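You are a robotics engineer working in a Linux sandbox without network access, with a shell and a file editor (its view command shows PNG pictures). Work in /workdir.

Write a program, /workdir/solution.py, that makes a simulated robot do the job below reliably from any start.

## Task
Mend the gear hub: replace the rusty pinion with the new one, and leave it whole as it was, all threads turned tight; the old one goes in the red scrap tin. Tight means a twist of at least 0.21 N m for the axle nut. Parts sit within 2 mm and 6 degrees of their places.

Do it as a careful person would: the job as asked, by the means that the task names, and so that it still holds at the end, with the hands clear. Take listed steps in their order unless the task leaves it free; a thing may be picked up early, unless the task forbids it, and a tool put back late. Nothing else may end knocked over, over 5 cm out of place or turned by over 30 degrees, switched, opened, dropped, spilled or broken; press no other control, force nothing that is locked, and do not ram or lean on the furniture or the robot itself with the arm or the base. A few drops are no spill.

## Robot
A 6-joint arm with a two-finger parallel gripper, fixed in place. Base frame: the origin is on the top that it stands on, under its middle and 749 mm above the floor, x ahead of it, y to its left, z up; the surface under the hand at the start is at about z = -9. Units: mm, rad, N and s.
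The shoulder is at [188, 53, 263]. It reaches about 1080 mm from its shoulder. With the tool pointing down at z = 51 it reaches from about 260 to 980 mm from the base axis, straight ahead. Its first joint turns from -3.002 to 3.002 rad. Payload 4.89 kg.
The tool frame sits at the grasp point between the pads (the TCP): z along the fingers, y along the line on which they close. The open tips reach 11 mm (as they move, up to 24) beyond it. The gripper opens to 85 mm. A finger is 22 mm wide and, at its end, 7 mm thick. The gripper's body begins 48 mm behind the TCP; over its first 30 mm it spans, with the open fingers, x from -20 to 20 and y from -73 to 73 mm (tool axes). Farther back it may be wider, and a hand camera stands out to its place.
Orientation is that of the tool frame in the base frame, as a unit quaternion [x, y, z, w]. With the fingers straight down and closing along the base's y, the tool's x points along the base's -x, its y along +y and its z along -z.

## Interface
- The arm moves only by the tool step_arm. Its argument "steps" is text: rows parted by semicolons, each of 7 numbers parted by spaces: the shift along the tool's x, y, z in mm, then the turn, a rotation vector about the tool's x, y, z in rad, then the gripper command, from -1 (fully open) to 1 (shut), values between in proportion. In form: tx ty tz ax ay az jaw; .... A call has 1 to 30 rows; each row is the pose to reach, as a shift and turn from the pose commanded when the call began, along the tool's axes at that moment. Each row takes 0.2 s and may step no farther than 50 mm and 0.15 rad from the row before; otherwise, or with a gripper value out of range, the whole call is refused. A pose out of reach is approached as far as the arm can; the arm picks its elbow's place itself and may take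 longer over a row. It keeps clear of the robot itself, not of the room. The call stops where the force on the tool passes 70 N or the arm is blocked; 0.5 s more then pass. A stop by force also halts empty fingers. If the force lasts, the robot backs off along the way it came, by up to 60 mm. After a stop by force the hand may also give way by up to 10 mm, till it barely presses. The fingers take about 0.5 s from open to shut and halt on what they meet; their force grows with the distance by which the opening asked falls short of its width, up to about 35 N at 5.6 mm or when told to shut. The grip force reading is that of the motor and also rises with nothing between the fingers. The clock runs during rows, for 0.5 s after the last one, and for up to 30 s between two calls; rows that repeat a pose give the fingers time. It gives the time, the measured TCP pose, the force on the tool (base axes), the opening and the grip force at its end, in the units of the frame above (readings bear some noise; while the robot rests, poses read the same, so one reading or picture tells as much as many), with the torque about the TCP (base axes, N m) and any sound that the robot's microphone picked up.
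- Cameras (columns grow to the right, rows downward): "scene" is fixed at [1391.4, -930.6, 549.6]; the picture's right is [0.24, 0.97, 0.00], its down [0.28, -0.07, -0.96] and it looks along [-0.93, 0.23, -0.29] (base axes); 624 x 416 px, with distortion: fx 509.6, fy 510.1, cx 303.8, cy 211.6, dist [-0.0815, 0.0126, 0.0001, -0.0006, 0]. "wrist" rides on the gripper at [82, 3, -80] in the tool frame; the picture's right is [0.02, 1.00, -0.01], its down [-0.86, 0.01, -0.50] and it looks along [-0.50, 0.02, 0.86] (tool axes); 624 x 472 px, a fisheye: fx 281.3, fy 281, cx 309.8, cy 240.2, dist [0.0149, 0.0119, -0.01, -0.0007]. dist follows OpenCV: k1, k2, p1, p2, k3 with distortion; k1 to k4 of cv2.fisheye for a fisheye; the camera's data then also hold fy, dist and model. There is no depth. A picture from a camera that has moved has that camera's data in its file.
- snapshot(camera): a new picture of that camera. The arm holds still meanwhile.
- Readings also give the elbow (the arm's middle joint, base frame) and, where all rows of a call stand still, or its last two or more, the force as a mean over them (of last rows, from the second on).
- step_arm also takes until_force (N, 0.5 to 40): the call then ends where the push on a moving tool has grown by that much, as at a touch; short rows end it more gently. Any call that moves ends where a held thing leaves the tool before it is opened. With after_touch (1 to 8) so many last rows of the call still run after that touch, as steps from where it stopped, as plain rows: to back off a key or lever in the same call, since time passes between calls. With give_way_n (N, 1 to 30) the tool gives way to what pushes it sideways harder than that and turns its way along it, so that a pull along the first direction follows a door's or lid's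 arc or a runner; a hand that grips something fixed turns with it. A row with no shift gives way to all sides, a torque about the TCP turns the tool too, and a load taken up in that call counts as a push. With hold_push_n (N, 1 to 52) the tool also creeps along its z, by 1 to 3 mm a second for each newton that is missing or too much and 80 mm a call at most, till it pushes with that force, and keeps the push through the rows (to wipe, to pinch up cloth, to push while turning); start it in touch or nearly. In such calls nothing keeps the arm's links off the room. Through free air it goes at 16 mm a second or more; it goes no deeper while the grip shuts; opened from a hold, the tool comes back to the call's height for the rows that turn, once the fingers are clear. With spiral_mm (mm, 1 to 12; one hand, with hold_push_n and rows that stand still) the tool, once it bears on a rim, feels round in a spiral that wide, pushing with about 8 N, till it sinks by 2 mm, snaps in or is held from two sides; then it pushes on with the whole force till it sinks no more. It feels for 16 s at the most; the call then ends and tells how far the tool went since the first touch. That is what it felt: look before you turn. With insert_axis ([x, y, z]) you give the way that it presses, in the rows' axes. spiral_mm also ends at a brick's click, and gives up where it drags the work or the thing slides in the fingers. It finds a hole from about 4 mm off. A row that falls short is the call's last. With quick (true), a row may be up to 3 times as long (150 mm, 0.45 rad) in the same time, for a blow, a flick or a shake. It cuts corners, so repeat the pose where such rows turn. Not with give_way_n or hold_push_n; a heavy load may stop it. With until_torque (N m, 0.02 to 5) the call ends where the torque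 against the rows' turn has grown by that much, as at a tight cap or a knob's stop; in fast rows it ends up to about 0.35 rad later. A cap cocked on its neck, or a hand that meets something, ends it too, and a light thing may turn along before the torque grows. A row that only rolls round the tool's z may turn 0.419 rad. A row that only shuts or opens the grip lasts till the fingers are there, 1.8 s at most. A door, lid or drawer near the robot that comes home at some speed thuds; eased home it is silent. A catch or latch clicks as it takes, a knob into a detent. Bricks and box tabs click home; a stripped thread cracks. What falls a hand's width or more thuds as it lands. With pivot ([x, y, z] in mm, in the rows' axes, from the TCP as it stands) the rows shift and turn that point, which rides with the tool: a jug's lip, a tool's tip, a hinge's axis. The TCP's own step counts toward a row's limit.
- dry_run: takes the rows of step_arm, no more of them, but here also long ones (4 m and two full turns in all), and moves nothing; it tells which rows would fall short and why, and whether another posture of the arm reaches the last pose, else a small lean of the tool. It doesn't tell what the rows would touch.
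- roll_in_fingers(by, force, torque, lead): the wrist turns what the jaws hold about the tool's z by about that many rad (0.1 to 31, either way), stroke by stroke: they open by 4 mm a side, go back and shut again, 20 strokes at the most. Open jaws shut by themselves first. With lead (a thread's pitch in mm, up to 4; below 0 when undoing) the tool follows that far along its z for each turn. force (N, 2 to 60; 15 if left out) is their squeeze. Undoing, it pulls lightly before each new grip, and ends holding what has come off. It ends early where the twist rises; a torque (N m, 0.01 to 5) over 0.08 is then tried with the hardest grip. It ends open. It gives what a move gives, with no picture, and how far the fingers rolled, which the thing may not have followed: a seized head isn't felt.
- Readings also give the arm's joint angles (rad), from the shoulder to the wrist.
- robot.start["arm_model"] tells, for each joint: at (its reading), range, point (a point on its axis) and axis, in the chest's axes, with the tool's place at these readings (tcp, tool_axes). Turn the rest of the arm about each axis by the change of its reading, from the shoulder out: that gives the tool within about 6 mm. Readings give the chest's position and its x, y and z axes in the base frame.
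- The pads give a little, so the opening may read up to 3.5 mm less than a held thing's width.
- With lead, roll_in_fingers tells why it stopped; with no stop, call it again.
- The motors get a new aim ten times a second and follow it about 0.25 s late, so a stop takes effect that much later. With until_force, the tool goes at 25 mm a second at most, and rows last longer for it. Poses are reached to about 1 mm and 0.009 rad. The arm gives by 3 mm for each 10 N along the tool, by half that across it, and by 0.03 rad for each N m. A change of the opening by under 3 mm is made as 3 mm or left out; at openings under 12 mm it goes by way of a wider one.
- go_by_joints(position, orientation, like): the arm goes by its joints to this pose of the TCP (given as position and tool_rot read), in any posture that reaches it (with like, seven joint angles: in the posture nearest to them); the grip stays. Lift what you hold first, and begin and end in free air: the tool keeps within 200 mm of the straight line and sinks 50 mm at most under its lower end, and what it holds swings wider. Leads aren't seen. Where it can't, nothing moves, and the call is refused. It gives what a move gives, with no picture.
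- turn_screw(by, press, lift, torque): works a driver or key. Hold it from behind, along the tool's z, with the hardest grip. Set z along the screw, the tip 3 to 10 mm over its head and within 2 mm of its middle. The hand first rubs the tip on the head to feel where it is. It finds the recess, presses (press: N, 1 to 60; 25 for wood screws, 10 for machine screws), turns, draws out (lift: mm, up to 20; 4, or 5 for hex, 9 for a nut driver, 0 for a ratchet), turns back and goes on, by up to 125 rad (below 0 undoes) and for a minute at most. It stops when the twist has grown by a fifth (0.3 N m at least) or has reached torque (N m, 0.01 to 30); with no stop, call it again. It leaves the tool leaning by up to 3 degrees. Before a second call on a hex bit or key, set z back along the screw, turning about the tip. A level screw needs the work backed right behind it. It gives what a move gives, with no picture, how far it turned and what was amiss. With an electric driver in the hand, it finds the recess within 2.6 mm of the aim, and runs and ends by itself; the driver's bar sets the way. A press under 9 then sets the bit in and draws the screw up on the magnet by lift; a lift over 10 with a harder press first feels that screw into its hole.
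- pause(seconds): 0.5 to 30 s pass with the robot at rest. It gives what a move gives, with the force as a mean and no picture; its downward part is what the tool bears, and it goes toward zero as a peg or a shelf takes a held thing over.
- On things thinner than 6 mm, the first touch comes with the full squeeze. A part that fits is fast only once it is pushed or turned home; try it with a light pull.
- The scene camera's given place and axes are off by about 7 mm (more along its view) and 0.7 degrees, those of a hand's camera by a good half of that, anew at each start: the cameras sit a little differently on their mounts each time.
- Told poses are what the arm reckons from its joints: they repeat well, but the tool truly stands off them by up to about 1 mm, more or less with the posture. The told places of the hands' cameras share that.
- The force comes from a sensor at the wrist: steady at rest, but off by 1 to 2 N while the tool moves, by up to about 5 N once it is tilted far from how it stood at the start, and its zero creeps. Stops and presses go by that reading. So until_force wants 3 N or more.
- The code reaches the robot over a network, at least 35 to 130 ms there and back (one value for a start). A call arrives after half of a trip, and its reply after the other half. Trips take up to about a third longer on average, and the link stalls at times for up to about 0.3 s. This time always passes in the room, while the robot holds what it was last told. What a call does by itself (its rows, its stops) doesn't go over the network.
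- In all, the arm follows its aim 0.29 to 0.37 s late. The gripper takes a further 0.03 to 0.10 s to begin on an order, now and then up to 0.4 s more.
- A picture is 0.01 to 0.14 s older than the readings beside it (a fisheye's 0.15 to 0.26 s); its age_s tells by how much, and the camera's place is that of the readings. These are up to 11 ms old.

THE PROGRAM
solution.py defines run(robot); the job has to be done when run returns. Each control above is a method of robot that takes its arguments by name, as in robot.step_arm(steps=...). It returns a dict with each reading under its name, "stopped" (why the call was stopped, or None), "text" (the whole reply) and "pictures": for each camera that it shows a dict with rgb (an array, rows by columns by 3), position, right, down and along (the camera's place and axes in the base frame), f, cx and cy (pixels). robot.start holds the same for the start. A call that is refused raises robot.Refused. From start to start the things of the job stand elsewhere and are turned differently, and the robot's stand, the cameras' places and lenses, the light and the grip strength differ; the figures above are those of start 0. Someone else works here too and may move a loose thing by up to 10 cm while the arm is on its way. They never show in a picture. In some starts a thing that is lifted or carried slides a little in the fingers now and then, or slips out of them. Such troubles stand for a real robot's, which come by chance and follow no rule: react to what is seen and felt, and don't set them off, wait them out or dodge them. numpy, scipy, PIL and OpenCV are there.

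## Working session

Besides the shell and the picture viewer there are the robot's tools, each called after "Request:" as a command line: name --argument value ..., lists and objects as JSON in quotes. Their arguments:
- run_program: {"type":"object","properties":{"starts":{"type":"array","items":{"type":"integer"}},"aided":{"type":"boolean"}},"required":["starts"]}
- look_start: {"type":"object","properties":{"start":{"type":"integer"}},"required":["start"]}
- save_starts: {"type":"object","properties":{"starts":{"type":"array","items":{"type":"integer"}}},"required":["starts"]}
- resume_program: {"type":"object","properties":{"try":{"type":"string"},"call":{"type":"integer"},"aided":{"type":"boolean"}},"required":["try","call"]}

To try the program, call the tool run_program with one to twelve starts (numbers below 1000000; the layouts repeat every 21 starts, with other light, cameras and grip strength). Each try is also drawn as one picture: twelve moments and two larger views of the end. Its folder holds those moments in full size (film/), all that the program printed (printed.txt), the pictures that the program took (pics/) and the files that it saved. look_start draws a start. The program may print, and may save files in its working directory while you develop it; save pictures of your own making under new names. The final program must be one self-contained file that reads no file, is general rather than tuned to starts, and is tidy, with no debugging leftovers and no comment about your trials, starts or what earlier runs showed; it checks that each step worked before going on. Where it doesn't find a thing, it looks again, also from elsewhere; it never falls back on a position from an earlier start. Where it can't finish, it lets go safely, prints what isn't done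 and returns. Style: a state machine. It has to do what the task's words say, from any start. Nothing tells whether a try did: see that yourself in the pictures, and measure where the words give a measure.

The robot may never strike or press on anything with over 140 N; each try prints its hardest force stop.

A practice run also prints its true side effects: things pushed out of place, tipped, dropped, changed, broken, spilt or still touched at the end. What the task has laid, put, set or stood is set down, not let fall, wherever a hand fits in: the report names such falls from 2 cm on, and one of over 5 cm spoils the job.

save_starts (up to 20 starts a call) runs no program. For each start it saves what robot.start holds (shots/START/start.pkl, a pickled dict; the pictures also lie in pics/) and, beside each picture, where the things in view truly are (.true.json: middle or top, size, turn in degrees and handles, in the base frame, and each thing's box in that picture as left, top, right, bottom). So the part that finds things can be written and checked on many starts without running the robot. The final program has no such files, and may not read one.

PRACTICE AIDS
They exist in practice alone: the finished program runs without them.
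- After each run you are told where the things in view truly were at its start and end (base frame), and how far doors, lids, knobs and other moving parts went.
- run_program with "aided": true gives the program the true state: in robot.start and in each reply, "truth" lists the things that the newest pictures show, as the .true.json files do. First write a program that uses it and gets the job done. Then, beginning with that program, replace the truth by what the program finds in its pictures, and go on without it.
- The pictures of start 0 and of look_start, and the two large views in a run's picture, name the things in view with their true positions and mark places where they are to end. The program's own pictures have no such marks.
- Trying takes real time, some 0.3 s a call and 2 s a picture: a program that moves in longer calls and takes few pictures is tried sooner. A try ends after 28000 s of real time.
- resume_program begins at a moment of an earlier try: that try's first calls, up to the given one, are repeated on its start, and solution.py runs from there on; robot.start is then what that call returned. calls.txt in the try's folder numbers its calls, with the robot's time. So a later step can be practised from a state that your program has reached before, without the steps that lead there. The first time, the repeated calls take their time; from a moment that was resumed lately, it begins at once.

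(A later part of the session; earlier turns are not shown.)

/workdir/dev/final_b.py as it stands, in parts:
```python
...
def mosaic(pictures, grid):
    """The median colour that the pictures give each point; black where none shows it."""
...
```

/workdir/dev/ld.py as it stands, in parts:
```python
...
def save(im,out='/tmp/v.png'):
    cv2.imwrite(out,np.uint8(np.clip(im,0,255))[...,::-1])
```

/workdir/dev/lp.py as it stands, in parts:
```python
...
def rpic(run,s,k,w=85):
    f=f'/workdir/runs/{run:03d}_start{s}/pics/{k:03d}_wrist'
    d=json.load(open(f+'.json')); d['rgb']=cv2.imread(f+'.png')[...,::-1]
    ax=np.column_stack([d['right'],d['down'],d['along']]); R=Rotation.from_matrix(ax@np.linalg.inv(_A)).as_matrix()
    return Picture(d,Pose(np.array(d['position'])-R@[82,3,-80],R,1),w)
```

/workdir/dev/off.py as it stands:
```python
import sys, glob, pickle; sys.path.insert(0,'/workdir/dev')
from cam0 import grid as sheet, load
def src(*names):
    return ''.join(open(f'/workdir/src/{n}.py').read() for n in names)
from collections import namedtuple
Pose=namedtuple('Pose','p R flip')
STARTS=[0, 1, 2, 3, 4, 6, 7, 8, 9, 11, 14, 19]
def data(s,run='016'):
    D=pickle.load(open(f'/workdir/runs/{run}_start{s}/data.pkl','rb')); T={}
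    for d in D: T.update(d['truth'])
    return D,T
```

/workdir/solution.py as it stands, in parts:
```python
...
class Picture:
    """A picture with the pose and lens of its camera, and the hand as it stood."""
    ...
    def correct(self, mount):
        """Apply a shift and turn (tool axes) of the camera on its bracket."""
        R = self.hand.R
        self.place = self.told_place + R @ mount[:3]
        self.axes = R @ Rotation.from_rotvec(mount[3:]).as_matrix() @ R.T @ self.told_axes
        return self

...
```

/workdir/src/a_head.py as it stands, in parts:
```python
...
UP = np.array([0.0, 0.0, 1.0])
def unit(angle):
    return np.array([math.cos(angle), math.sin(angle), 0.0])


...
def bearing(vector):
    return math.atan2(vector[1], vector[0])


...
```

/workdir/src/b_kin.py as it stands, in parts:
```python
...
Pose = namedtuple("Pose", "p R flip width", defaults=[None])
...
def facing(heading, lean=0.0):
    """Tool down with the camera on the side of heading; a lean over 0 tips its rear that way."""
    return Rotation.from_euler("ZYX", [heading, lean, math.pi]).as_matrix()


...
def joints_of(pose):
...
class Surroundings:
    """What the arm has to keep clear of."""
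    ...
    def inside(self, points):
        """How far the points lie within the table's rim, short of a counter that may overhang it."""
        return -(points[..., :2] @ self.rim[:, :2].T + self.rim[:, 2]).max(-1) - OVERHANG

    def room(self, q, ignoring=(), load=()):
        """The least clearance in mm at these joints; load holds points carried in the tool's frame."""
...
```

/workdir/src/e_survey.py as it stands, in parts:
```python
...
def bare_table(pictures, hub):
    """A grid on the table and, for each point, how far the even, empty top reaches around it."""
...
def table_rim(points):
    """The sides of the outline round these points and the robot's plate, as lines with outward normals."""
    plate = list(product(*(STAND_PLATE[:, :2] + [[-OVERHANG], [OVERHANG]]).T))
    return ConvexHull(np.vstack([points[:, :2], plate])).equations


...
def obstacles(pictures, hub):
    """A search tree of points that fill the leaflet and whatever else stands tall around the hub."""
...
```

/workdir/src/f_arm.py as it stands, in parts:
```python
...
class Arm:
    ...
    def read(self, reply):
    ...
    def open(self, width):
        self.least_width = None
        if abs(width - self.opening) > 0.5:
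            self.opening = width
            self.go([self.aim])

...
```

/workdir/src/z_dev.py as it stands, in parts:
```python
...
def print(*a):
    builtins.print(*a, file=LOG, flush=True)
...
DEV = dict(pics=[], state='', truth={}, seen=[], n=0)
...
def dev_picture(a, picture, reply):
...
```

```bash
cd /workdir && sed -n 1640,1886p solution.py
```

```text
                break
            place = lie.middle
        return lie

    def likelihood(self, pictures, lie):
        """What speaks for or against this lie besides its edges: its height, its stance and its colour."""
        def looks(colour, times, half=4):
            return sum(self.share(picture, lie.middle, half, colour) > 0.5 for picture in pictures) >= times

        part = self.part
        if lie.middle[2] - part.shape.depth(tilt_of(lie.R[:, 2])) < self.hub[2] - 12:
            return -0.9
        if part.kind is NUT:
            return 0 if looks("brass", 2, 10) else -0.9
        if part.kind is SPROCKET and abs(lie.R[2, 2]) < 0.45:  # it stays on its edge only against the hub
            return 0.15 if 40 < apart(lie.middle, self.hub) < 70 else -0.3
        if part.kind is not PINION:
            return 0
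        if looks("rust", 2) != (self.goal == "tin"):
            return -0.9
        return 0.4 if self.goal == "tin" else -0.15 if any(looks(c, 3) for c in ("blue", "green", "red")) else 0.15

    def adopt(self, lie):
        """Take this as the way the present part lies."""
        part = self.part
        if lie.score < 0.2:
            raise Lost(f"the {part.name} isn't in sight")
        axis = lie.R[:, 2] * (-1 if len(part.kind.tiers) == 1 and lie.R[2, 2] < 0 else 1)
        part.on_hub = apart(lie.middle, self.seat(0)) < 5 and axis[2] > 0.98
        part.axis = UP if axis[2] > 0.993 or part.on_hub else -UP if axis[2] < -0.998 else axis
        part.foot = lie.middle - part.shape.depth(tilt_of(part.axis)) * UP

    def fitted_posts(self):
        """The tiers of all that is on the hub but the present part, as posts."""
        posts = [(self.hub, rim.radius * self.scale, rim.height * self.scale) for rim in BARE_PLATE]
        for part in self.stack:
            if part.on_hub and part is not self.part:
                middle = self.hub + (part.rest + part.size.height / 2) * UP
                posts += [(middle + bottom * UP, radius + 1, top - bottom) for bottom, top, radius in part.shape.tiers]
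        size = Size(*self.scale * np.array(PINION.size))
        if self.part.kind is not PINION:
            return posts + [(self.hub + size.seat * UP, 3 * size.radius, size.height)]
        seats = [SEAT_CIRCLE * self.scale * unit(self.seat_angle + side * 2 * math.pi / 3) for side in (1, -1)]
        return posts + [(self.hub + seat + size.seat * UP, size.radius, size.height) for seat in seats]

    def relief(self):
        relief = Relief(at_height(self.part.foot, self.hub[2]))
        relief.add(self.holder + self.hub[:2], HOLDER_TOP * self.scale)
        relief.add_post(self.hub, 9, AXLE_TOP * self.scale)
        for post in self.fitted_posts() + [post for name, post in self.posts.items() if name != "hub"]:
            relief.add_post(*post)
        for colour, corners in self.trays.items():
            relief.add(corners, TRAY_FLOOR)
            relief.add(corners + 0.07 * (corners.mean(0) - corners), TRAY_WALLS[colour], 9)
        return relief

    # Choosing poses

    def reserve(self, place, radius):
        """Keep parts from being stood down around this place."""
        grid, free = self.bare
        np.minimum(free, np.linalg.norm((grid - place)[..., :2], axis=-1) - radius, out=free)

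    def free_spot(self):
        """A bare place near the hand, with room for the arm above it and for the part to topple."""
        grid, free = (a[::6, ::6] for a in self.bare)
        girth = self.part.size.radius
        spare = free - girth - 12
        for foot, radius, _ in self.posts.values():
            spare = np.minimum(spare, np.linalg.norm((grid - foot)[..., :2], axis=-1) - radius - girth - 37)
        wanted = 8 + 0.8 * girth * (abs(self.hold.lean) > 1.1)
        ways = [np.linalg.norm((grid - end)[..., :2], axis=-1) for end in (self.hub, self.arm.pose.p)]
        costs = np.mean(ways, axis=0) - np.minimum(free, girth + 35) + 30 * (wanted - spare).clip(0)
        costs += 5 * self.pilot.whim(costs.shape)
        for least, spot in product((28, 5), grid[spare > 0][np.argsort(costs[spare > 0])]):
            rooms = [self.pilot.room([Pose(spot + z * UP, facing(h), self.arm.pose.flip) for z in (28, 100, 180)])
                     for h in HEADINGS[::2]]
            if np.median(rooms) > least:
                return spot
        raise Trouble("no free place on the table")

    def grasps(self):
        """The ways to take the present part, as options for the pilot."""
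        part, relief = self.part, self.relief()
        headings, ways = HEADINGS, [(0, heading, 0) for heading in HEADINGS]
        goal_lean, goal_flips = PINION_LEAN, FLIPS
        with suppress(NoRoom):
            goal_lean, goal_flips = self.arrival()
        if part.axis is not UP:
            headings, ways = HEADINGS + bearing(part.axis), []
        elif part.kind is PINION and part.on_hub:
            ways = self.ways_to_seat(HEADINGS + self.seat_angle, [PINION_LEAN, -PINION_LEAN])
        elif part.kind is PINION:
            headings = HEADINGS + self.seat_angle + part.turn - part.home
            ways = product([0], headings, [goal_lean])
        finer = np.r_[headings, headings + math.pi / 12]
        grasps = [] if part.on_hub else [*odd_grasps(part, finer, relief), *face_grasps(part, finer, relief)]
        hand = hand_points(part.size.width, part.gape())
        for penalty, heading, lean in ways:
            R, tips = facing(heading, lean), part.foot + part.size.tips * UP - 6 * lean * unit(heading)
            if part.on_hub or relief.clearance(tips + hand @ R.T) > 0.5:
                grasps.append((penalty, tips, R, None))
        for (penalty, tips, R, width), flip in product(grasps, FLIPS):
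            goal = Pose(tips - tip_length(width or part.size.width) * R[:, 2], R, flip, width)
            hover = shifted(goal, (self.clear_height() - tips[2]) * UP if part.on_hub else -CARRY * R[:, 2])
            if self.goal == "hub" and part.kind not in (NUT, PINION):
                roll = joints_of(Pose(self.hub + 120 * UP, facing(heading_of(R) + part.home - part.turn), flip))[5]
                penalty += 40 * (abs(roll) > 2.7) + 6 * abs(roll - joints_of(goal)[5]) if width is None else 60
            yield penalty + 400 * (flip not in goal_flips and not width), [hover, goal]

    def ways_to_seat(self, headings, leans):
        """Of these, (penalty, heading, lean) that tip the gripper away from the axle at the pinion's seat."""
        ways = [(abs(wrap(heading - self.seat_angle + math.pi * (lean < 0))), heading, lean)
                for heading, lean in product(headings, leans)]
        return [(60 * askew + 25 * (lean < 0), heading, lean) for askew, heading, lean in ways if askew < 0.28]

    def arrival(self):
        """The lean with which the present part best reaches its goal, and the flips that allow it."""
        part = self.part
        place, ways = self.seat(part.size.seat), product([0], HEADINGS, [0])
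        if self.goal == "tin":
            place, ways = self.tray_floor("red"), product([0], HEADINGS, [-PINION_LEAN])
        elif part.kind is PINION:
            ways = self.ways_to_seat(HEADINGS + self.seat_angle, [PINION_LEAN, -PINION_LEAN])
        place = place + (part.size.tips + tip_length(part.size.width)) * UP
        ends = self.pilot.ranked([(penalty, [Pose(place, facing(heading, lean), flip)])
                                  for (penalty, heading, lean), flip in product(ways, FLIPS)], ["hub"])
        lean = lean_of(ends[0][0].R)
        return lean, {end.flip for end, in ends if abs(lean_of(end.R) - lean) < 0.01}

    def placings(self, foot, headings, leans):
        """The ways to put the held part down on this place."""
        for heading, lean, flip in product(headings, leans, FLIPS):
            R, tilt = facing(heading, lean), lean - self.hold.lean
            goal = Pose(foot + self.part.shape.depth(tilt) * UP - R @ self.hold.middle, R, flip)
            yield 200 * abs(tilt) + 80 * tilt ** 2, [shifted(goal, CARRY * UP), shifted(goal, -70 * R[:, 2]), goal]

    def fittings(self):
        """The ways to bring the held part on its seat, turned as it was."""
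        part, hold = self.part, self.hold
        home = part.home - hold.turn
        if part.kind is PINION:
            ways = self.ways_to_seat(HEADINGS + home, [hold.lean])
        elif part.kind is NUT:
            ways = product([0], HEADINGS, [hold.lean])
        else:
            ways = [(150 * (turn > 0), home + turn, hold.lean) for turn in HEADINGS[::2]]
        seat = self.seat(part.rest)
        for penalty, heading, lean in ways:
            for _, (*_, goal) in self.placings(seat, [heading], [lean]):
                yield penalty, [shifted(goal, (self.clear_height() - seat[2]) * UP), goal]

    # Handling

    def clear_height(self):
        return self.hub[2] + AXLE_TOP * self.scale + 14

    def held_foot(self):
        """The point under the held part's middle, as low as the part reaches."""
        pose = self.arm.pose
        return pose.p + pose.R @ self.hold.middle - self.part.shape.depth(lean_of(pose.R) - self.hold.lean) * UP

    def headway(self):
        """How far the hand has to rise to be clear of the table's things, or near the hub of its axle."""
        pose = self.arm.pose
        lowest = self.held_foot() if self.hold else pose.p + 24 * pose.R[:, 2]
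        if self.hub is None:
            return 170 - lowest[2]
        return (self.clear_height() if apart(lowest, self.hub) < 100 else self.hub[2] + CARRY) - lowest[2]

    def rise(self):
        arm = self.arm
        if not self.hold and abs(lean_of(arm.pose.R)) > 0.25 and self.headway() > 1:
            arm.probe(-(70 if abs(lean_of(arm.pose.R)) > 1.1 else 35) * arm.aim.R[:, 2], 5, 20)
        away = unit(bearing(arm.pose.p - COLUMN))
        slopes = (0,) if self.hub is None or apart(arm.pose.p, self.hub) < 100 else (0, 0.5, 1, 2)
        ways = [self.headway() * (UP + slope * away) for slope in slopes]
        if self.headway() > 1 and arm.probe(self.pilot.way_out(ways), 5, 20) and self.hold:
            self.part.on_hub = apart(self.held_foot(), self.seat(0)) < 10
            self.let_go()
            raise Trouble(f"the {self.part.name} is caught")

    def feel(self, point, doubt):
        """The height of the face near this point, found with the fingertips."""
        arm = self.arm
        above = arm.aim._replace(p=point + (doubt + tip_length(arm.opening)) * UP)
        if not arm.probe(above.p - arm.aim.p, 4, 5):
            arm.settle(above)
            if not arm.probe(-(2 * doubt + 2) * UP):
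                raise Trouble("the fingers feel nothing where a face should be")
        height = arm.pose.p[2] - tip_length(arm.opening)
        arm.shift(4 * UP)
        return height

    def take_hold(self, odd_width=None):
        part, pose = self.part, self.arm.pose
        heading, middle = heading_of(pose.R), pose.R.T @ (part.middle - pose.p)
        middle[1] *= abs(middle[1]) > 5
        self.hold = Hold(middle, wrap(lean_of(pose.R) - part.tilt(heading)), part.turn - heading, odd_width)
        self.pilot.load = middle + part.shape.smooth[0][::2] @ facing(0, self.hold.lean)

    def let_go(self):
        part, hold = self.part, self.hold
        if hold:
            part.foot, part.turn = self.held_foot(), hold.turn + heading_of(self.arm.pose.R)
            self.hold, self.pilot.load = None, []
            self.arm.open(part.gape(hold.odd_width))

    def set_down(self, goal, gap=0):
        """Lower the part until it bears, or to this gap, and leave it; tell how much higher than expected that was."""
        arm = self.arm
        if gap:
            arm.probe(goal.p - arm.aim.p, 5, 6)
        elif not arm.probe(goal.p + 12 * UP - arm.aim.p, 5, 6) and not arm.probe(-20 * UP, 1.2):
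            raise Trouble("nothing takes the part's weight")
        higher = arm.pose.p[2] - goal.p[2] + gap
        if higher > (28 if self.hold.odd_width else 15):
            self.reserve(self.held_foot(), 30)
            raise Trouble("something is in the way")
        self.let_go()
        self.part.foot[2] -= higher
        self.rise()
        return higher

    def stroke(self, angle):
        """Poses that turn the nut by this angle, above 0 down its thread."""
        shares = np.linspace(0, 1, math.ceil(abs(angle) / 0.41) + 1)[1:]
        return [shifted(rolled(self.arm.aim, angle * t), -UP * PITCH * angle * t / (2 * math.pi)) for t in shares]

    def regrip_nut(self, roll):
        """Let the nut go and take it again with the last joint at roll; give the twist read with open fingers."""
        arm, part = self.arm, self.part
        self.let_go()
        part.foot = self.seat(part.rest)
        goal = with_roll(part.foot + (part.size.tips + tip_length(part.size.width)) * UP, -UP, roll, arm.pose.flip)
        back = roll - joints_of(arm.aim)[5]
        arm.go([rolled(goal, -back)])
        arm.go([rolled(arm.aim, angle) for angle in np.linspace(0, back, math.ceil(abs(back) / 0.41) + 1)[1:]])
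        arm.settle(goal)
        idle = arm.twist
        arm.shut(part.size.width)
        self.take_hold()
        return idle


def run(robot):
    Job(robot).run()
```

```bash
cd /workdir/src && grep -n -B4 -A4 "picture = Picture(reply" f_arm.py; cat build.sh; python -m pyflakes ../solution.py 2>&1 | head
```

```text
114-
115-    def picture(self):
116-        time.sleep(0.3)
117-        reply = self.robot.snapshot(camera="wrist")
118:        picture = Picture(reply["pictures"]["wrist"], self.pose, self.width).correct(self.mount)
119-        dev_picture(self, picture, reply)  #DEV
120-        return picture
121-
122-
#!/bin/bash
cd /workdir/src
F="a_head.py b_kin.py c_pic.py d_match.py d_shape.py e_survey.py f_arm.py g_pilot.py g_part.py h_job.py"
if [ "$1" = dev ]; then shift; cat $F z_dev.py "$@" > ../solution.py; else cat $F | grep -v '#DEV' > ../solution.py; fi
python3 -m pyflakes ../solution.py 2>/dev/null; python3 -m py_compile ../solution.py; wc -l ../solution.py
python3.13: No module named pyflakes
```

```bash
cd /workdir/src && python - <<'E'
s=open('f_arm.py').read()
a='''        picture = Picture(reply["pictures"]["wrist"], self.pose, self.width).correct(self.mount)
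        dev_picture(self, picture, reply)  #DEV
        return picture
'''
b='''        picture = Picture(reply["pictures"]["wrist"], self.pose, self.width).correct(self.mount)  #DEV
        dev_picture(self, picture, reply)  #DEV
        return picture  #DEV
        return Picture(reply["pictures"]["wrist"], self.pose, self.width).correct(self.mount)
'''
assert a in s
open('f_arm.py','w').write(s.replace(a,b))
E
./build.sh; cd ..; grep -n -A5 "def picture(self)" solution.py; cp solution.py dev/final_c.py; md5sum solution.py
```

```text
1885 ../solution.py
815:    def picture(self):
816-        time.sleep(0.3)
817-        reply = self.robot.snapshot(camera="wrist")
818-        return Picture(reply["pictures"]["wrist"], self.pose, self.width).correct(self.mount)
819-
820-
1c6411cc18305024e048c8a0d0c34049  solution.py
```

Request:
run_program --starts '[2040,2041,2042,2043,2044,2045,2046,2047,2048,2049,2050,2051]'

```text
start 2040: the program ran to its end; ended at 814 s after 451 calls; force stops 0; side effects: none; picture: runs/041_start2040/film.png
truly, at the start (base frame, mm): hub holder middle [371.0, -13.0, 61.0], turned -104.0 degrees; new pinion middle [184.0, -93.0, 9.0], turned 41.0 degrees; hub shell middle [371.0, -13.0, 56.0], turned -104.0 degrees; sprocket middle [371.0, -13.0, 99.0], turned -104.0 degrees; axle nut middle [371.0, -13.0, 112.0], turned -14.0 degrees; hub scrap top [275.0, 211.0, 0.0], turned -92.0 degrees; leaflet middle [702.0, 97.0, 126.0], turned -150.0 degrees; orange half middle [703.0, -267.0, 179.0], turned -77.0 degrees; orange dish middle [731.0, -292.0, 164.0], turned -42.0 degrees; orange half middle [759.0, -317.0, 179.0], turned -7.0 degrees
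truly, at the end (base frame, mm): hub holder middle [371.0, -13.0, 61.0], turned -104.0 degrees; hub shell middle [371.0, -14.0, 56.0], turned -104.0 degrees; sprocket middle [372.0, -14.0, 99.0], turned -104.0 degrees; axle nut middle [371.0, -13.0, 111.0], turned 31.0 degrees; rusty pinion middle [276.0, 213.0, 9.0], turned -60.0 degrees; hub scrap top [275.0, 211.0, 0.0], turned -92.0 degrees; green spares dish middle [176.0, -107.0, 2.0], turned -122.0 degrees; red scrap tin middle [275.0, 211.0, 11.0], turned -92.0 degrees; leaflet middle [702.0, 97.0, 126.0], turned -150.0 degrees; orange half middle [703.0, -267.0, 179.0], turned -77.0 degrees
The hub is mended: new pinion in, nut tight, the rusty pinion in the tin.

start 2041: the program ran to its end; ended at 692 s after 410 calls; force stops 0; side effects: none; picture: runs/041_start2041/film.png
truly, at the start (base frame, mm): hub holder middle [151.0, 398.0, 55.0], turned -78.0 degrees; new pinion middle [216.0, 226.0, 6.0], turned -161.0 degrees; hub shell middle [151.0, 398.0, 51.0], turned -78.0 degrees; sprocket middle [151.0, 398.0, 91.0], turned -78.0 degrees; axle nut middle [151.0, 398.0, 104.0], turned 140.0 degrees; hub scrap top [153.0, 649.0, -2.0], turned -108.0 degrees; red scrap tin middle [153.0, 649.0, 8.0], turned -108.0 degrees; leaflet middle [362.0, 827.0, 117.0], turned -98.0 degrees
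truly, at the end (base frame, mm): hub holder middle [151.0, 398.0, 55.0], turned -78.0 degrees; hub shell middle [151.0, 399.0, 51.0], turned -78.0 degrees; sprocket middle [152.0, 399.0, 91.0], turned -78.0 degrees; axle nut middle [151.0, 398.0, 103.0], turned -59.0 degrees; rusty pinion middle [153.0, 649.0, 6.0], turned -59.0 degrees; hub scrap top [153.0, 649.0, -2.0], turned -108.0 degrees; green spares dish middle [210.0, 229.0, 0.0], turned -104.0 degrees; red scrap tin middle [153.0, 649.0, 8.0], turned -108.0 degrees
The hub is mended: new pinion in, nut tight, the rusty pinion in the tin.

start 2042: the program ran to its end; ended at 861 s after 469 calls; force stops 0; side effects: none; picture: runs/041_start2042/film.png
truly, at the start (base frame, mm): hub holder middle [468.0, -188.0, 52.0], turned -159.0 degrees; new pinion middle [288.0, -173.0, 4.0], turned 10.0 degrees; hub shell middle [468.0, -188.0, 48.0], turned -159.0 degrees; sprocket carrier middle [468.0, -188.0, 80.0], turned -159.0 degrees; sprocket middle [468.0, -188.0, 87.0], turned -159.0 degrees; axle nut middle [468.0, -188.0, 99.0], turned 123.0 degrees; hub scrap top [631.0, -121.0, -4.0], turned -157.0 degrees; reamer middle [284.0, -768.0, 318.0], turned to 0.0 degrees (shut 0.0, open 360.0); citrus press middle [290.0, -767.0, 274.0], turned 100.0 degrees; press arm middle [247.0, -774.0, 528.0], turned to 74.8 degrees (shut 0.0, open 75.0); orange half middle [581.0, -648.0, 175.0], turned -115.0 degrees; orange dish middle [588.0, -685.0, 160.0], turned -80.0 degrees; orange half middle [594.0, -723.0, 175.0], turned -45.0 degrees
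truly, at the end (base frame, mm): hub holder middle [468.0, -188.0, 52.0], turned -159.0 degrees; hub shell middle [468.0, -188.0, 48.0], turned -160.0 degrees; sprocket carrier middle [468.0, -188.0, 80.0], turned -160.0 degrees; sprocket middle [467.0, -188.0, 87.0], turned -160.0 degrees; axle nut middle [468.0, -188.0, 99.0], turned 171.0 degrees; rusty pinion middle [635.0, -120.0, 4.0], turned -150.0 degrees; hub scrap top [631.0, -121.0, -4.0], turned -157.0 degrees; red scrap tin middle [631.0, -121.0, 7.0], turned -157.0 degrees; green spares dish middle [280.0, -178.0, -2.0], turned -166.0 degrees; leaflet middle [701.0, -365.0, 118.0], turned -169.0 degrees
truly, parts that move: reamer turns from 0 (shut) to 360 (open) degrees: 0 at the start, 0 to 0 on the way, 0 at the end; press arm turns from 0 (shut) to 75 (open) degrees: 74.8 at the start, 74.8 to 74.8 on the way, 74.8 at the end
lift: the part left the fingers
The hub is mended: new pinion in, nut tight, the rusty pinion in the tin.

start 2043: the program ran to its end; ended at 862 s after 481 calls; force stops 0; side effects: none; picture: runs/041_start2043/film.png
truly, at the start (base frame, mm): hub holder middle [262.0, -226.0, 63.0], turned 169.0 degrees; new pinion middle [52.0, -269.0, 11.0], turned -99.0 degrees; hub shell middle [262.0, -226.0, 58.0], turned 169.0 degrees; sprocket middle [262.0, -226.0, 100.0], turned 169.0 degrees; axle nut middle [262.0, -226.0, 112.0], turned 169.0 degrees; hub scrap top [475.0, -173.0, 3.0], turned 175.0 degrees; leaflet middle [613.0, -415.0, 132.0], turned -179.0 degrees; red scrap tin middle [475.0, -173.0, 14.0], turned 175.0 degrees; orange half middle [357.0, -708.0, 180.0], turned -122.0 degrees; orange dish middle [359.0, -745.0,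 167.0], turned -87.0 degrees
truly, at the end (base frame, mm): hub holder middle [262.0, -226.0, 63.0], turned 169.0 degrees; hub shell middle [262.0, -225.0, 58.0], turned 168.0 degrees; sprocket middle [262.0, -225.0, 100.0], turned 169.0 degrees; axle nut middle [262.0, -226.0, 112.0], turned -174.0 degrees; rusty pinion middle [475.0, -173.0, 11.0], turned 149.0 degrees; hub scrap top [475.0, -173.0, 3.0], turned 175.0 degrees; green spares dish middle [63.0, -252.0, 5.0], turned -147.0 degrees; red scrap tin middle [475.0, -173.0, 14.0], turned 175.0 degrees; leaflet middle [613.0, -415.0, 132.0], turned -179.0 degrees
The hub is mended: new pinion in, nut tight, the rusty pinion in the tin.

start 2044: the program ran to its end; ended at 1317 s after 655 calls; force stops 0; side effects: none; picture: runs/041_start2044/film.png
truly, at the start (base frame, mm): hub holder middle [243.0, -515.0, 54.0], turned 78.0 degrees; new pinion middle [-11.0, -388.0, 6.0], turned 99.0 degrees; hub shell middle [243.0, -515.0, 50.0], turned 78.0 degrees; sprocket middle [243.0, -515.0, 89.0], turned 78.0 degrees; axle nut middle [243.0, -515.0, 100.0], turned -142.0 degrees; hub scrap top [258.0, -681.0, -2.0], turned 127.0 degrees; green spares dish middle [4.0, -390.0, 0.0], turned 145.0 degrees; red scrap tin middle [258.0, -681.0, 8.0], turned 127.0 degrees; leaflet middle [136.0, -870.0, 125.0], turned 128.0 degrees
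truly, at the end (base frame, mm): hub holder middle [243.0, -515.0, 54.0], turned 78.0 degrees; pinion middle [237.0, -497.0, 39.0], turned 78.0 degrees; pinion middle [230.0, -530.0, 39.0], turned 78.0 degrees; new pinion middle [262.0, -236.0, 2.0], turned 89.0 degrees; gear ring middle [384.0, -765.0, 13.0], turned 77.0 degrees; hub shell middle [413.0, -645.0, 20.0], turned 107.0 degrees; sprocket carrier middle [97.0, -540.0, 7.0], turned 47.0 degrees; sprocket middle [249.0, -344.0, -1.0], turned 108.0 degrees; axle nut middle [383.0, -540.0, 0.0], turned -89.0 degrees; rusty pinion middle [257.0, -681.0, 6.0], turned 60.0 degrees; hub scrap top [258.0, -681.0, -2.0], turned 127.0 degrees; green spares dish middle [4.0, -390.0, 0.0], turned 145.0 degrees
grasp: the fingers closed to 0 mm, not to 19 mm
fit: no clear pose reaches the place
fit: no clear pose reaches the place
fit: no clear pose reaches the place
fit: no clear pose reaches the place
fit: no clear pose reaches the place
fit: no clear pose reaches the place
fit: no clear pose reaches the place
fit: no clear pose reaches the place
fit: no clear pose reaches the place
fit: no clear pose reaches the place
fit: no clear pose reaches the place
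fit: no clear pose reaches the place
fit: no clear pose reaches the place
fit: no clear pose reaches the place
fit: no clear pose reaches the place
fit: no clear pose reaches the place
locate: the sound pinions aren't seen
fit: no clear pose reaches the place
fit: no clear pose reaches the place
fit: no clear pose reaches the place
Not done: new pinion to the hub; gear ring to the hub; shell to the hub; carrier to the hub; sprocket to the hub; nut to the hub

start 2045: the program ran to its end; ended at 796 s after 464 calls; force stops 0; side effects: none; picture: runs/041_start2045/film.png
truly, at the start (base frame, mm): hub holder middle [484.0, -507.0, 53.0], turned -8.0 degrees; new pinion middle [736.0, -457.0, 5.0], turned -109.0 degrees; hub shell middle [484.0, -507.0, 49.0], turned -8.0 degrees; sprocket middle [484.0, -507.0, 88.0], turned -8.0 degrees; axle nut middle [484.0, -507.0, 99.0], turned -8.0 degrees; hub scrap top [292.0, -395.0, -3.0], turned -2.0 degrees; red scrap tin middle [292.0, -395.0, 8.0], turned -2.0 degrees; leaflet middle [321.0, -184.0, 120.0], turned 4.0 degrees
truly, at the end (base frame, mm): hub holder middle [484.0, -507.0, 53.0], turned -8.0 degrees; hub shell middle [483.0, -508.0, 49.0], turned -9.0 degrees; sprocket middle [484.0, -508.0, 88.0], turned -9.0 degrees; axle nut middle [484.0, -507.0, 99.0], turned -36.0 degrees; rusty pinion middle [291.0, -396.0, 5.0], turned -30.0 degrees; hub scrap top [292.0, -395.0, -3.0], turned -2.0 degrees; red scrap tin middle [292.0, -395.0, 8.0], turned -2.0 degrees; green spares dish middle [716.0, -456.0, -1.0], turned 29.0 degrees; leaflet middle [321.0, -184.0, 120.0], turned 4.0 degrees
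The hub is mended: new pinion in, nut tight, the rusty pinion in the tin.

start 2046: the program ran to its end; ended at 797 s after 472 calls; force stops 0; side effects: none; picture: runs/041_start2046/film.png
truly, at the start (base frame, mm): hub holder middle [258.0, 592.0, 54.0], turned 27.0 degrees; new pinion middle [463.0, 594.0, 2.0], turned -82.0 degrees; hub shell middle [258.0, 592.0, 50.0], turned 27.0 degrees; sprocket middle [258.0, 592.0, 92.0], turned 27.0 degrees; axle nut middle [258.0, 592.0, 104.0], turned 27.0 degrees; hub scrap top [330.0, 410.0, -6.0], turned -99.0 degrees; red scrap tin middle [330.0, 410.0, 5.0], turned -99.0 degrees; green spares dish middle [462.0, 573.0, -4.0], turned 62.0 degrees
truly, at the end (base frame, mm): hub holder middle [258.0, 592.0, 54.0], turned 27.0 degrees; hub shell middle [259.0, 593.0, 50.0], turned 27.0 degrees; sprocket middle [259.0, 592.0, 92.0], turned 27.0 degrees; axle nut middle [258.0, 592.0, 104.0], turned 4.0 degrees; rusty pinion middle [329.0, 411.0, 2.0], turned 1.0 degrees; hub scrap top [330.0, 410.0, -6.0], turned -99.0 degrees; red scrap tin middle [330.0, 410.0, 5.0], turned -99.0 degrees; green spares dish middle [462.0, 573.0, -4.0], turned 62.0 degrees; leaflet middle [-79.0, 480.0, 118.0], turned 45.0 degrees; orange half middle [-52.0, 861.0, 172.0], turned 50.0 degrees; orange dish middle [-49.0, 898.0, 157.0], turned 85.0 degrees
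truly, parts that move: reamer turns from 0 (shut) to 360 (open) degrees: -0 at the start, -0 to -0 on the way, -0 at the end
The hub is mended: new pinion in, nut tight, the rusty pinion in the tin.

start 2047: the program ran to its end; ended at 736 s after 432 calls; force stops 0; side effects: none; picture: runs/041_start2047/film.png
truly, at the start (base frame, mm): hub holder middle [431.0, -279.0, 52.0], turned 161.0 degrees; new pinion middle [225.0, -264.0, 4.0], turned 91.0 degrees; hub shell middle [431.0, -279.0, 48.0], turned 161.0 degrees; sprocket middle [431.0, -279.0, 88.0], turned 161.0 degrees; axle nut middle [431.0, -279.0, 99.0], turned 161.0 degrees; hub scrap top [470.0, -100.0, -5.0], turned -161.0 degrees; red scrap tin middle [470.0, -100.0, 6.0], turned -161.0 degrees
truly, at the end (base frame, mm): hub holder middle [431.0, -279.0, 52.0], turned 161.0 degrees; hub shell middle [430.0, -279.0, 48.0], turned 161.0 degrees; sprocket middle [430.0, -278.0, 87.0], turned 161.0 degrees; axle nut middle [431.0, -279.0, 99.0], turned -71.0 degrees; rusty pinion middle [470.0, -99.0, 3.0], turned 180.0 degrees; hub scrap top [470.0, -100.0, -5.0], turned -161.0 degrees; red scrap tin middle [470.0, -100.0, 6.0], turned -161.0 degrees; green spares dish middle [236.0, -249.0, -2.0], turned 162.0 degrees; leaflet middle [796.0, -402.0, 124.0], turned -168.0 degrees; orange half middle [539.0, -702.0, 174.0], turned -121.0 degrees
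truly, parts that move: reamer turns from 0 (shut) to 360 (open) degrees: 0 at the start, 0 to 0 on the way, 0 at the end
The hub is mended: new pinion in, nut tight, the rusty pinion in the tin.

start 2048: the program ran to its end; ended at 859 s after 491 calls; force stops 0; side effects: none; picture: runs/041_start2048/film.png
truly, at the start (base frame, mm): hub holder middle [349.0, -170.0, 53.0], turned -163.0 degrees; new pinion middle [48.0, -224.0, 4.0], turned -4.0 degrees; hub shell middle [349.0, -170.0, 49.0], turned -163.0 degrees; sprocket carrier middle [349.0, -170.0, 80.0], turned -163.0 degrees; sprocket middle [349.0, -170.0, 88.0], turned -163.0 degrees; axle nut middle [349.0, -170.0, 100.0], turned -163.0 degrees; hub scrap top [506.0, -91.0, -4.0], turned -173.0 degrees; reamer middle [134.0, -742.0, 326.0], turned to -0.0 degrees (shut 0.0, open 360.0); citrus press middle [140.0, -741.0, 280.0], turned 100.0 degrees; orange half middle [433.0, -622.0, 173.0], turned -115.0 degrees; orange dish middle [440.0, -658.0, 160.0], turned -80.0 degrees; press arm middle [96.0, -749.0, 548.0], turned to 74.7 degrees (shut 0.0, open 75.0); drinking glass middle [393.0, -829.0, 208.0], turned -80.0 degrees
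truly, at the end (base frame, mm): hub holder middle [349.0, -170.0, 53.0], turned -164.0 degrees; hub shell middle [349.0, -169.0, 49.0], turned -164.0 degrees; sprocket carrier middle [349.0, -170.0, 80.0], turned -166.0 degrees; sprocket middle [349.0, -169.0, 88.0], turned -164.0 degrees; axle nut middle [349.0, -170.0, 100.0], turned -75.0 degrees; rusty pinion middle [506.0, -90.0, 4.0], turned -90.0 degrees; hub scrap top [506.0, -91.0, -4.0], turned -173.0 degrees; red scrap tin middle [506.0, -91.0, 7.0], turned -173.0 degrees; green spares dish middle [69.0, -213.0, -2.0], turned -118.0 degrees; leaflet middle [676.0, -303.0, 119.0], turned -169.0 degrees
truly, parts that move: reamer turns from 0 (shut) to 360 (open) degrees: -0 at the start, -0 to -0 on the way, -0 at the end; press arm turns from 0 (shut) to 75 (open) degrees: 74.7 at the start, 74.7 to 74.7 on the way, 74.7 at the end
lift: the part left the fingers
grasp: the fingers closed to 0 mm, not to 29 mm
The hub is mended: new pinion in, nut tight, the rusty pinion in the tin.

start 2049: the program ran to its end; ended at 824 s after 490 calls; force stops 0; side effects: none; picture: runs/041_start2049/film.png
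truly, at the start (base frame, mm): hub holder middle [434.0, 30.0, 62.0], turned -135.0 degrees; new pinion middle [219.0, -216.0, 12.0], turned 14.0 degrees; hub shell middle [434.0, 30.0, 58.0], turned -135.0 degrees; sprocket middle [434.0, 30.0, 99.0], turned -135.0 degrees; axle nut middle [434.0, 30.0, 113.0], turned 26.0 degrees; hub scrap top [537.0, -185.0, 4.0], turned -81.0 degrees; red scrap tin middle [537.0, -185.0, 14.0], turned -81.0 degrees; leaflet middle [729.0, -310.0, 128.0], turned -169.0 degrees; green spares dish middle [228.0, -188.0, 6.0], turned 178.0 degrees
truly, at the end (base frame, mm): hub holder middle [434.0, 30.0, 62.0], turned -135.0 degrees; hub shell middle [434.0, 29.0, 58.0], turned -135.0 degrees; sprocket middle [434.0, 29.0, 99.0], turned -135.0 degrees; axle nut middle [434.0, 30.0, 111.0], turned -62.0 degrees; rusty pinion middle [537.0, -185.0, 12.0], turned -150.0 degrees; hub scrap top [537.0, -185.0, 4.0], turned -81.0 degrees; red scrap tin middle [537.0, -185.0, 14.0], turned -81.0 degrees; green spares dish middle [228.0, -188.0, 6.0], turned 178.0 degrees
grasp: the fingers closed to 0 mm, not to 35 mm
The hub is mended: new pinion in, nut tight, the rusty pinion in the tin.

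start 2050: the program ran to its end; ended at 886 s after 475 calls; force stops 0; side effects: none; picture: runs/041_start2050/film.png
truly, at the start (base frame, mm): hub holder middle [214.0, -454.0, 58.0], turned 132.0 degrees; new pinion middle [-5.0, -346.0, 8.0], turned 85.0 degrees; hub shell middle [214.0, -454.0, 53.0], turned 132.0 degrees; sprocket middle [214.0, -454.0, 94.0], turned 132.0 degrees; axle nut middle [214.0, -454.0, 106.0], turned 79.0 degrees; hub scrap top [309.0, -652.0, 0.0], turned 129.0 degrees; leaflet middle [213.0, -826.0, 128.0], turned 139.0 degrees; red scrap tin middle [309.0, -652.0, 11.0], turned 129.0 degrees; orange half middle [-111.0, -906.0, 179.0], turned -169.0 degrees; green spares dish middle [15.0, -353.0, 2.0], turned 135.0 degrees
truly, at the end (base frame, mm): hub holder middle [214.0, -454.0, 58.0], turned 132.0 degrees; hub shell middle [213.0, -454.0, 53.0], turned 133.0 degrees; sprocket middle [214.0, -455.0, 94.0], turned 133.0 degrees; axle nut middle [214.0, -454.0, 105.0], turned 62.0 degrees; rusty pinion middle [309.0, -652.0, 8.0], turned 150.0 degrees; hub scrap top [309.0, -652.0, 0.0], turned 129.0 degrees; red scrap tin middle [309.0, -652.0, 11.0], turned 129.0 degrees; green spares dish middle [15.0, -353.0, 2.0], turned 135.0 degrees; leaflet middle [213.0, -826.0, 128.0], turned 139.0 degrees
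The hub is mended: new pinion in, nut tight, the rusty pinion in the tin.

start 2051: the program ran to its end; ended at 822 s after 476 calls; force stops 0; side effects: none; picture: runs/041_start2051/film.png
truly, at the start (base frame, mm): hub holder middle [305.0, 492.0, 58.0], turned 46.0 degrees; new pinion middle [427.0, 634.0, 9.0], turned 130.0 degrees; hub shell middle [305.0, 492.0, 54.0], turned 46.0 degrees; sprocket middle [305.0, 492.0, 94.0], turned 46.0 degrees; axle nut middle [305.0, 492.0, 105.0], turned 46.0 degrees; hub scrap top [125.0, 369.0, 1.0], turned 23.0 degrees; leaflet middle [-140.0, 420.0, 127.0], turned 55.0 degrees; orange half middle [-109.0, 831.0, 180.0], turned 97.0 degrees; red scrap tin middle [125.0, 369.0, 12.0], turned 23.0 degrees; orange dish middle [-134.0, 858.0, 166.0], turned 132.0 degrees; orange half middle [-158.0, 885.0, 180.0], turned 167.0 degrees
truly, at the end (base frame, mm): hub holder middle [305.0, 492.0, 58.0], turned 46.0 degrees; hub shell middle [305.0, 492.0, 54.0], turned 45.0 degrees; sprocket middle [304.0, 492.0, 94.0], turned 46.0 degrees; axle nut middle [305.0, 492.0, 105.0], turned -161.0 degrees; rusty pinion middle [125.0, 368.0, 9.0], turned 60.0 degrees; hub scrap top [125.0, 369.0, 1.0], turned 23.0 degrees; green spares dish middle [431.0, 656.0, 3.0], turned 43.0 degrees; red scrap tin middle [125.0, 369.0, 12.0], turned 23.0 degrees
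lift: the part left the fingers
The hub is mended: new pinion in, nut tight, the rusty pinion in the tin.
```

View /workdir/runs/041_start2044/film.png

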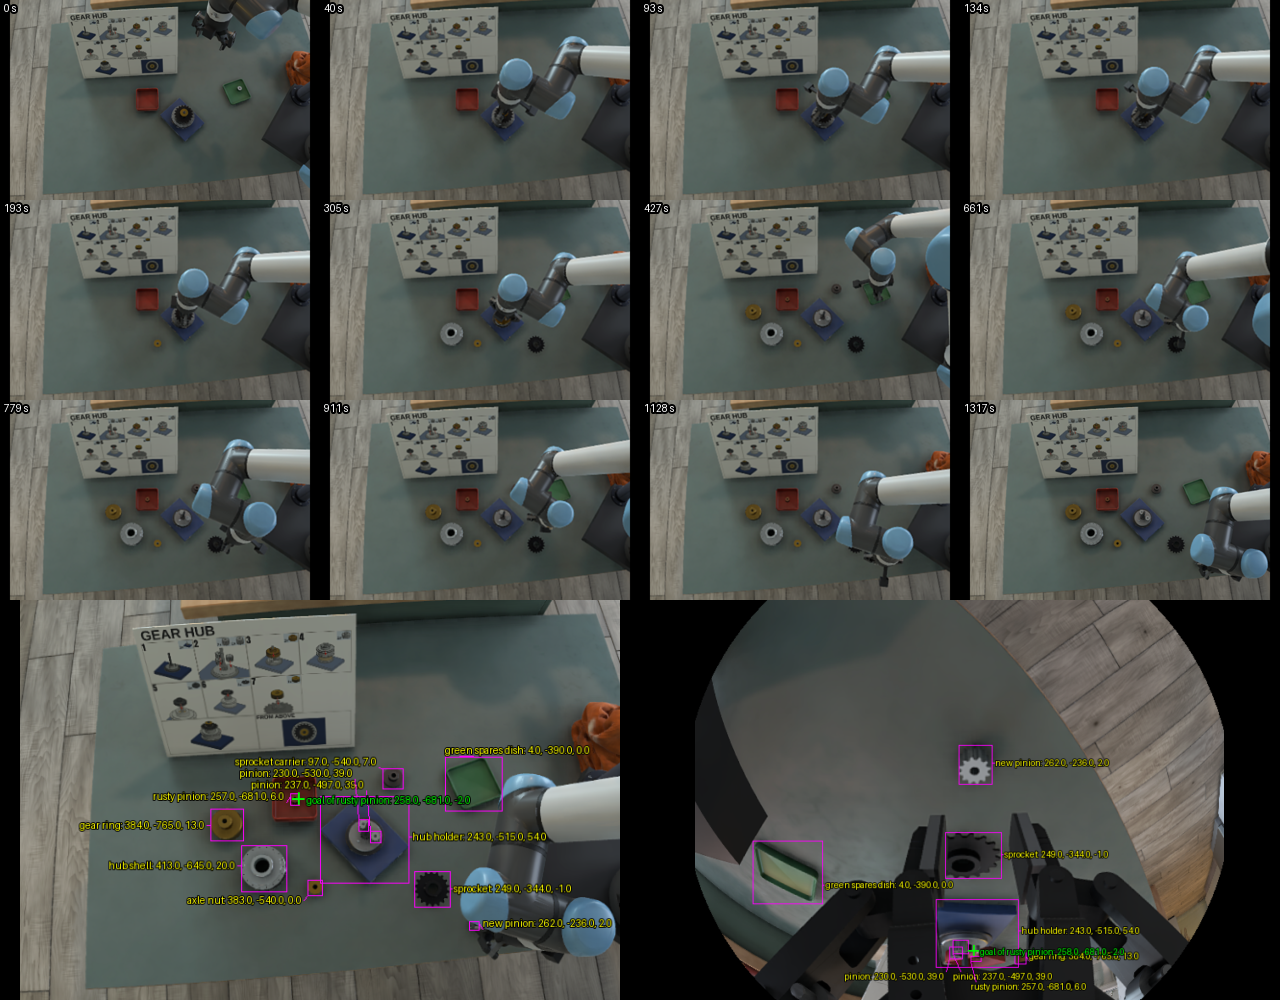

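```bash
cd /workdir; ls runs/041_start2044 runs/041_start2044/pics | head -40; cat dev/lp.py; cat dev/ld.py; sed -n 1,80p dev/whole.py; cat dev/mock.py
```

```text
runs/041_start2044:
calls.txt
film
film.png
pics
printed.txt
solution.py

runs/041_start2044/pics:
000_scene.json
000_scene.png
000_wrist.json
000_wrist.png
004_wrist.json
004_wrist.png
007_wrist.json
007_wrist.png
009_wrist.json
009_wrist.png
012_wrist.json
012_wrist.png
014_wrist.json
014_wrist.png
016_wrist.json
016_wrist.png
019_wrist.json
019_wrist.png
021_wrist.json
021_wrist.png
024_wrist.json
024_wrist.png
026_wrist.json
026_wrist.png
028_wrist.json
028_wrist.png
032_wrist.json
032_wrist.png
035_wrist.json
035_wrist.png
037_wrist.json
import json,glob,os
_A=np.array([[0.02,1.0,-0.01],[-0.86,0.01,-0.5],[-0.5,0.02,0.86]]).T
def rpic(run,s,k,w=85):
    f=f'/workdir/runs/{run:03d}_start{s}/pics/{k:03d}_wrist'
    d=json.load(open(f+'.json')); d['rgb']=cv2.imread(f+'.png')[...,::-1]
    ax=np.column_stack([d['right'],d['down'],d['along']]); R=Rotation.from_matrix(ax@np.linalg.inv(_A)).as_matrix()
    return Picture(d,Pose(np.array(d['position'])-R@[82,3,-80],R,1),w)
exec(open('/workdir/dev/off.py').read())
exec(src('a_head','b_kin','c_pic','d_match','d_shape','e_survey','f_arm','g_pilot','g_part','h_job'))
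np.set_printoptions(suppress=True, precision=2, linewidth=220)
def dev(run,s):
    D=pickle.load(open(f'/workdir/runs/{run:03d}_start{s}/dev.pkl','rb')); return D
def pic(D,i):
    d=D['pics'][i]; c=dict(d['cam']); c['rgb']=cv2.imdecode(d['png'],1)
    return Picture(c,Pose(*d['hand']),d['w']).correct(d['mount'])
def tfoot(D,i,name):
    x=D['pics'][i]['truth'][name]; return at_height(x['centre'],x['foot_top_z'][0])
def save(im,out='/tmp/v.png'):
    cv2.imwrite(out,np.uint8(np.clip(im,0,255))[...,::-1])
exec(open('mock.py').read())
import sys
from multiprocessing import Pool
R=pickle.load(open('rims.pkl','rb'))
MArm.open=lambda s,w:None; MArm.picture=lambda s:None
def _sw(s,g): s.swings+=1; s.set(g)
MArm.swing=_sw; MArm.swings=0
class _R: Refused=KeyError
MArm.robot=_R
def one(k):
    cv2.setNumThreads(1)
    D=pickle.load(open(R[k]['f'],'rb')); J=mjob(D,with_roll(D['hub']+160*UP,-UP,2.1,1)); P,A=J.pilot,J.arm
    for n in list(J.posts):
        if n!='hub': del J.posts[n]
    J.hold=None; J.setbacks=0
    first={}
    for p in pickle.load(open(R[(k%10000)%21]['f'],'rb'))['pics'][::-1]: first.update(p['truth'])
    J.seat_angle=bearing(np.array(first['rusty pinion']['centre'])-J.hub)
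    J.stack=[Part(n,kd,J.scale) for n,kd in STACK.items()]
    old,new=Part('rusty pinion',PINION,J.scale),Part('new pinion',PINION,J.scale,False); new.foot=at_height(first['new pinion']['centre'],J.hub[2]+4)
    J.plan=[(p,'table') for p in J.stack]+[(old,'tin')]+[(p,'hub') for p in [new]+J.stack[::-1]]
    odd=0; st=''
    sv=round(P.room([p.hand for p in J.survey]))
    try:
      while J.plan and odd<5:
        part=J.part; st='look'
        if J.goal=='tin': next(P.views(J.tray_floor('red'),[250,320]))
        if part.on_hub or J.goal=='hub': next(P.views(J.hub+100*UP,[150,170,240]))
        if part.on_hub: part.foot=J.seat(part.rest)
        else: next(P.views(part.foot+(part.size.height+15)*UP,[150,170,240]))
        st='grasp'; J.posts.pop(part.name,None)
        g=P.approach(J.grasps(),['hub'] if apart(part.foot,J.hub)<130 else []); h=A.pose; A.set(g); J.take_hold(g.width); A.set(h); part.on_hub=False
        st='put'
        if g.width: J.reserve(part.foot,60)
        if g.width or J.goal=='table':
            spot=J.free_spot(); next(P.views(spot,[240],-0.05)); g2=P.approach(J.placings(spot,HEADINGS,[J.hold.lean]))
        elif J.goal=='tin': g2=P.approach(J.placings(J.tray_floor('red'),HEADINGS,[J.hold.lean,-.2,-.5]))
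        else: g2=P.approach(J.fittings(),['hub'])
        h=A.pose; A.set(g2); J.let_go(); A.set(h)
        if J.goal=='hub' and not g.width: part.on_hub=True
        else: J.posts[part.name]=part.post
        if g.width: odd+=1; print(k,part.name,J.goal,"from",g.p.round(),g.flip,round(lean_of(g.R),2),"to",part.foot.round(),"inside",P.world.inside(part.foot).round())
        else: J.plan.pop(0)
      st='survey'
      J.plan=[(new,'hub')]
      for p in J.survey: P.travel(p.hand)
      return f'{k}: ok rows {A.rows_} sw {A.swings} odd {odd} sv {sv}'
    except Trouble as t: return f'{k}: FAIL {st} {J.part.name} {J.goal} {t} sv {sv}'
with Pool(2) as p: print('\n'.join(p.map(one,[int(a) for a in sys.argv[1:]] or sorted(R),1)))
exec(open('/workdir/dev/ld.py').read())
def why(self,q,ignoring=(),load=()):
        left, elbow, end, tool = skeleton(q)
        hand, girth = tool.p + HAND_BALLS[:, :3] @ tool.R.T, HAND_BALLS[:, 3]
        forearm = np.linspace(elbow, end, 6)
        g = dict(lo=400 * (q - JOINT_RANGE[0]), hi=400 * (JOINT_RANGE[1] - q),
                stand=to_stand(hand) - girth, endstand=to_stand(end[None]) - 69,
                sh=to_segment(hand, COLUMN, COLUMN + 142 * left) - 76 - girth,
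                up=to_segment(hand, COLUMN + 138 * left, elbow + 138 * left) - 55 - girth,
                pole=np.linalg.norm(hand[:, :2] - STAND_POLE, axis=1) - 50 - girth,
                fpole=np.linalg.norm(forearm[:, :2] - STAND_POLE, axis=1) - 86)
        k=min(g,key=lambda k:g[k].min()); return k,int(g[k].argmin()),round(g[k].min()),round(self.room(q))
class MArm:
    def __init__(s,pose): s.set(pose); s.rows_=0
    def set(s,pose): s.pose=s.aim=pose; s.roll=joints_of(pose)[5]
    def go(s,poses): s.set(poses[-1]); s.rows_+=len(poses)
    def swing(s,g): print('swing',g.p); s.set(g)
    def reaches(s,p): return True
def mjob(D,pose):
    J=Job.__new__(Job); P=Pilot.__new__(Pilot); W=Surroundings(); W.__dict__.update(D['world'])
    P.arm=J.arm=MArm(pose); P.world=W; P.load=[]; P.chance=np.random.default_rng(0); P.eye=np.array([82,3,-80.]); J.pilot=P; J.posts=W.posts
    J.hub,J.scale,J.grey,J.trays,J.holder=D['hub'],D['scale'],D['grey'],D['trays'],D['holder']
    J.survey=[pic(D,i).correct(D['pics'][-1]['mount']) for i,p in enumerate(D['pics']) if p['state']=='look_over_table'][-8:]
    J.bare=bare_table(J.survey,J.hub); P.unrest=0; W.rim=table_rim(J.bare[0][J.bare[1]>0]); J.reserve(J.hub,85)
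    for c in J.trays: J.reserve(J.tray_floor(c),70 if c=='red' else 125)
    return J
```

```bash
cd /workdir/dev; cat > t2044.py <<'E'
exec(open('mock.py').read()); exec(open('lp.py').read())
S=[rpic(41,2044,k) for k in (12,14,16,19,21,24,26,28)]
hub=np.array([243,-515,-6.])
bare=bare_table(S,hub); W=Surroundings(); W.table=-6
rim=table_rim(bare[0][bare[1]>0]); fixed=obstacles(S,hub)
sa=bearing(np.array([243-(237+230)/2,-515+(497+530)/2]))
print('seat angle',sa)
for name,r,f in (('none',None,None),('rim',rim,None),('fixed',None,fixed)):
    W.rim,W.fixed=r,f
    for lean in (.19,-.19):
        for flip in (1,-1):
            out=[]
            for da in (-.26,0,.26):
              for z in (60,160):
                h=sa+da+math.pi*(lean<0)
                out.append(round(W.room(joints_of(Pose(hub+19.8*unit(sa)+z*UP,facing(h,lean),flip)))))
            print(name,lean,flip,out)
im=mosaic(S,bare[0]).copy()*1.5
im[bare[1]>0]=im[bare[1]>0]*.7+[0,50,0]
W.rim=rim
ins=W.inside(bare[0]); im[abs(ins)<2]=[255,255,0]; im[abs(ins+55)<2]=[255,0,0]
for p in fixed.data:
    u=((p-bare[0][0,0])[:2]/2.5).astype(int)
    if (0<=u).all() and (u<len(im)).all(): im[u[1],u[0]]=[255,0,255]
save(cv2.resize(im[::-1],None,fx=2,fy=2))
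E
python t2044.py
```

```text
leaflet 152 132.0 230 [-28. 117.]
seat angle -0.15660187698201536
none 0.19 1 [89, 95, 89, 96, 89, 96]
none 0.19 -1 [17, -51, 39, -30, 64, -7]
none -0.19 1 [89, 95, 89, 96, 89, 96]
none -0.19 -1 [17, -51, 39, -30, 64, -7]
rim 0.19 1 [89, 95, 89, 96, 89, 96]
rim 0.19 -1 [17, -51, 39, -30, 64, -7]
rim -0.19 1 [89, 95, 89, 96, 89, 96]
rim -0.19 -1 [17, -51, 39, -30, 64, -7]
fixed 0.19 1 [89, 95, 89, 96, 89, 96]
fixed 0.19 -1 [17, -51, 39, -30, 64, -7]
fixed -0.19 1 [89, 95, 89, 96, 89, 96]
fixed -0.19 -1 [17, -51, 39, -30, 64, -7]
```

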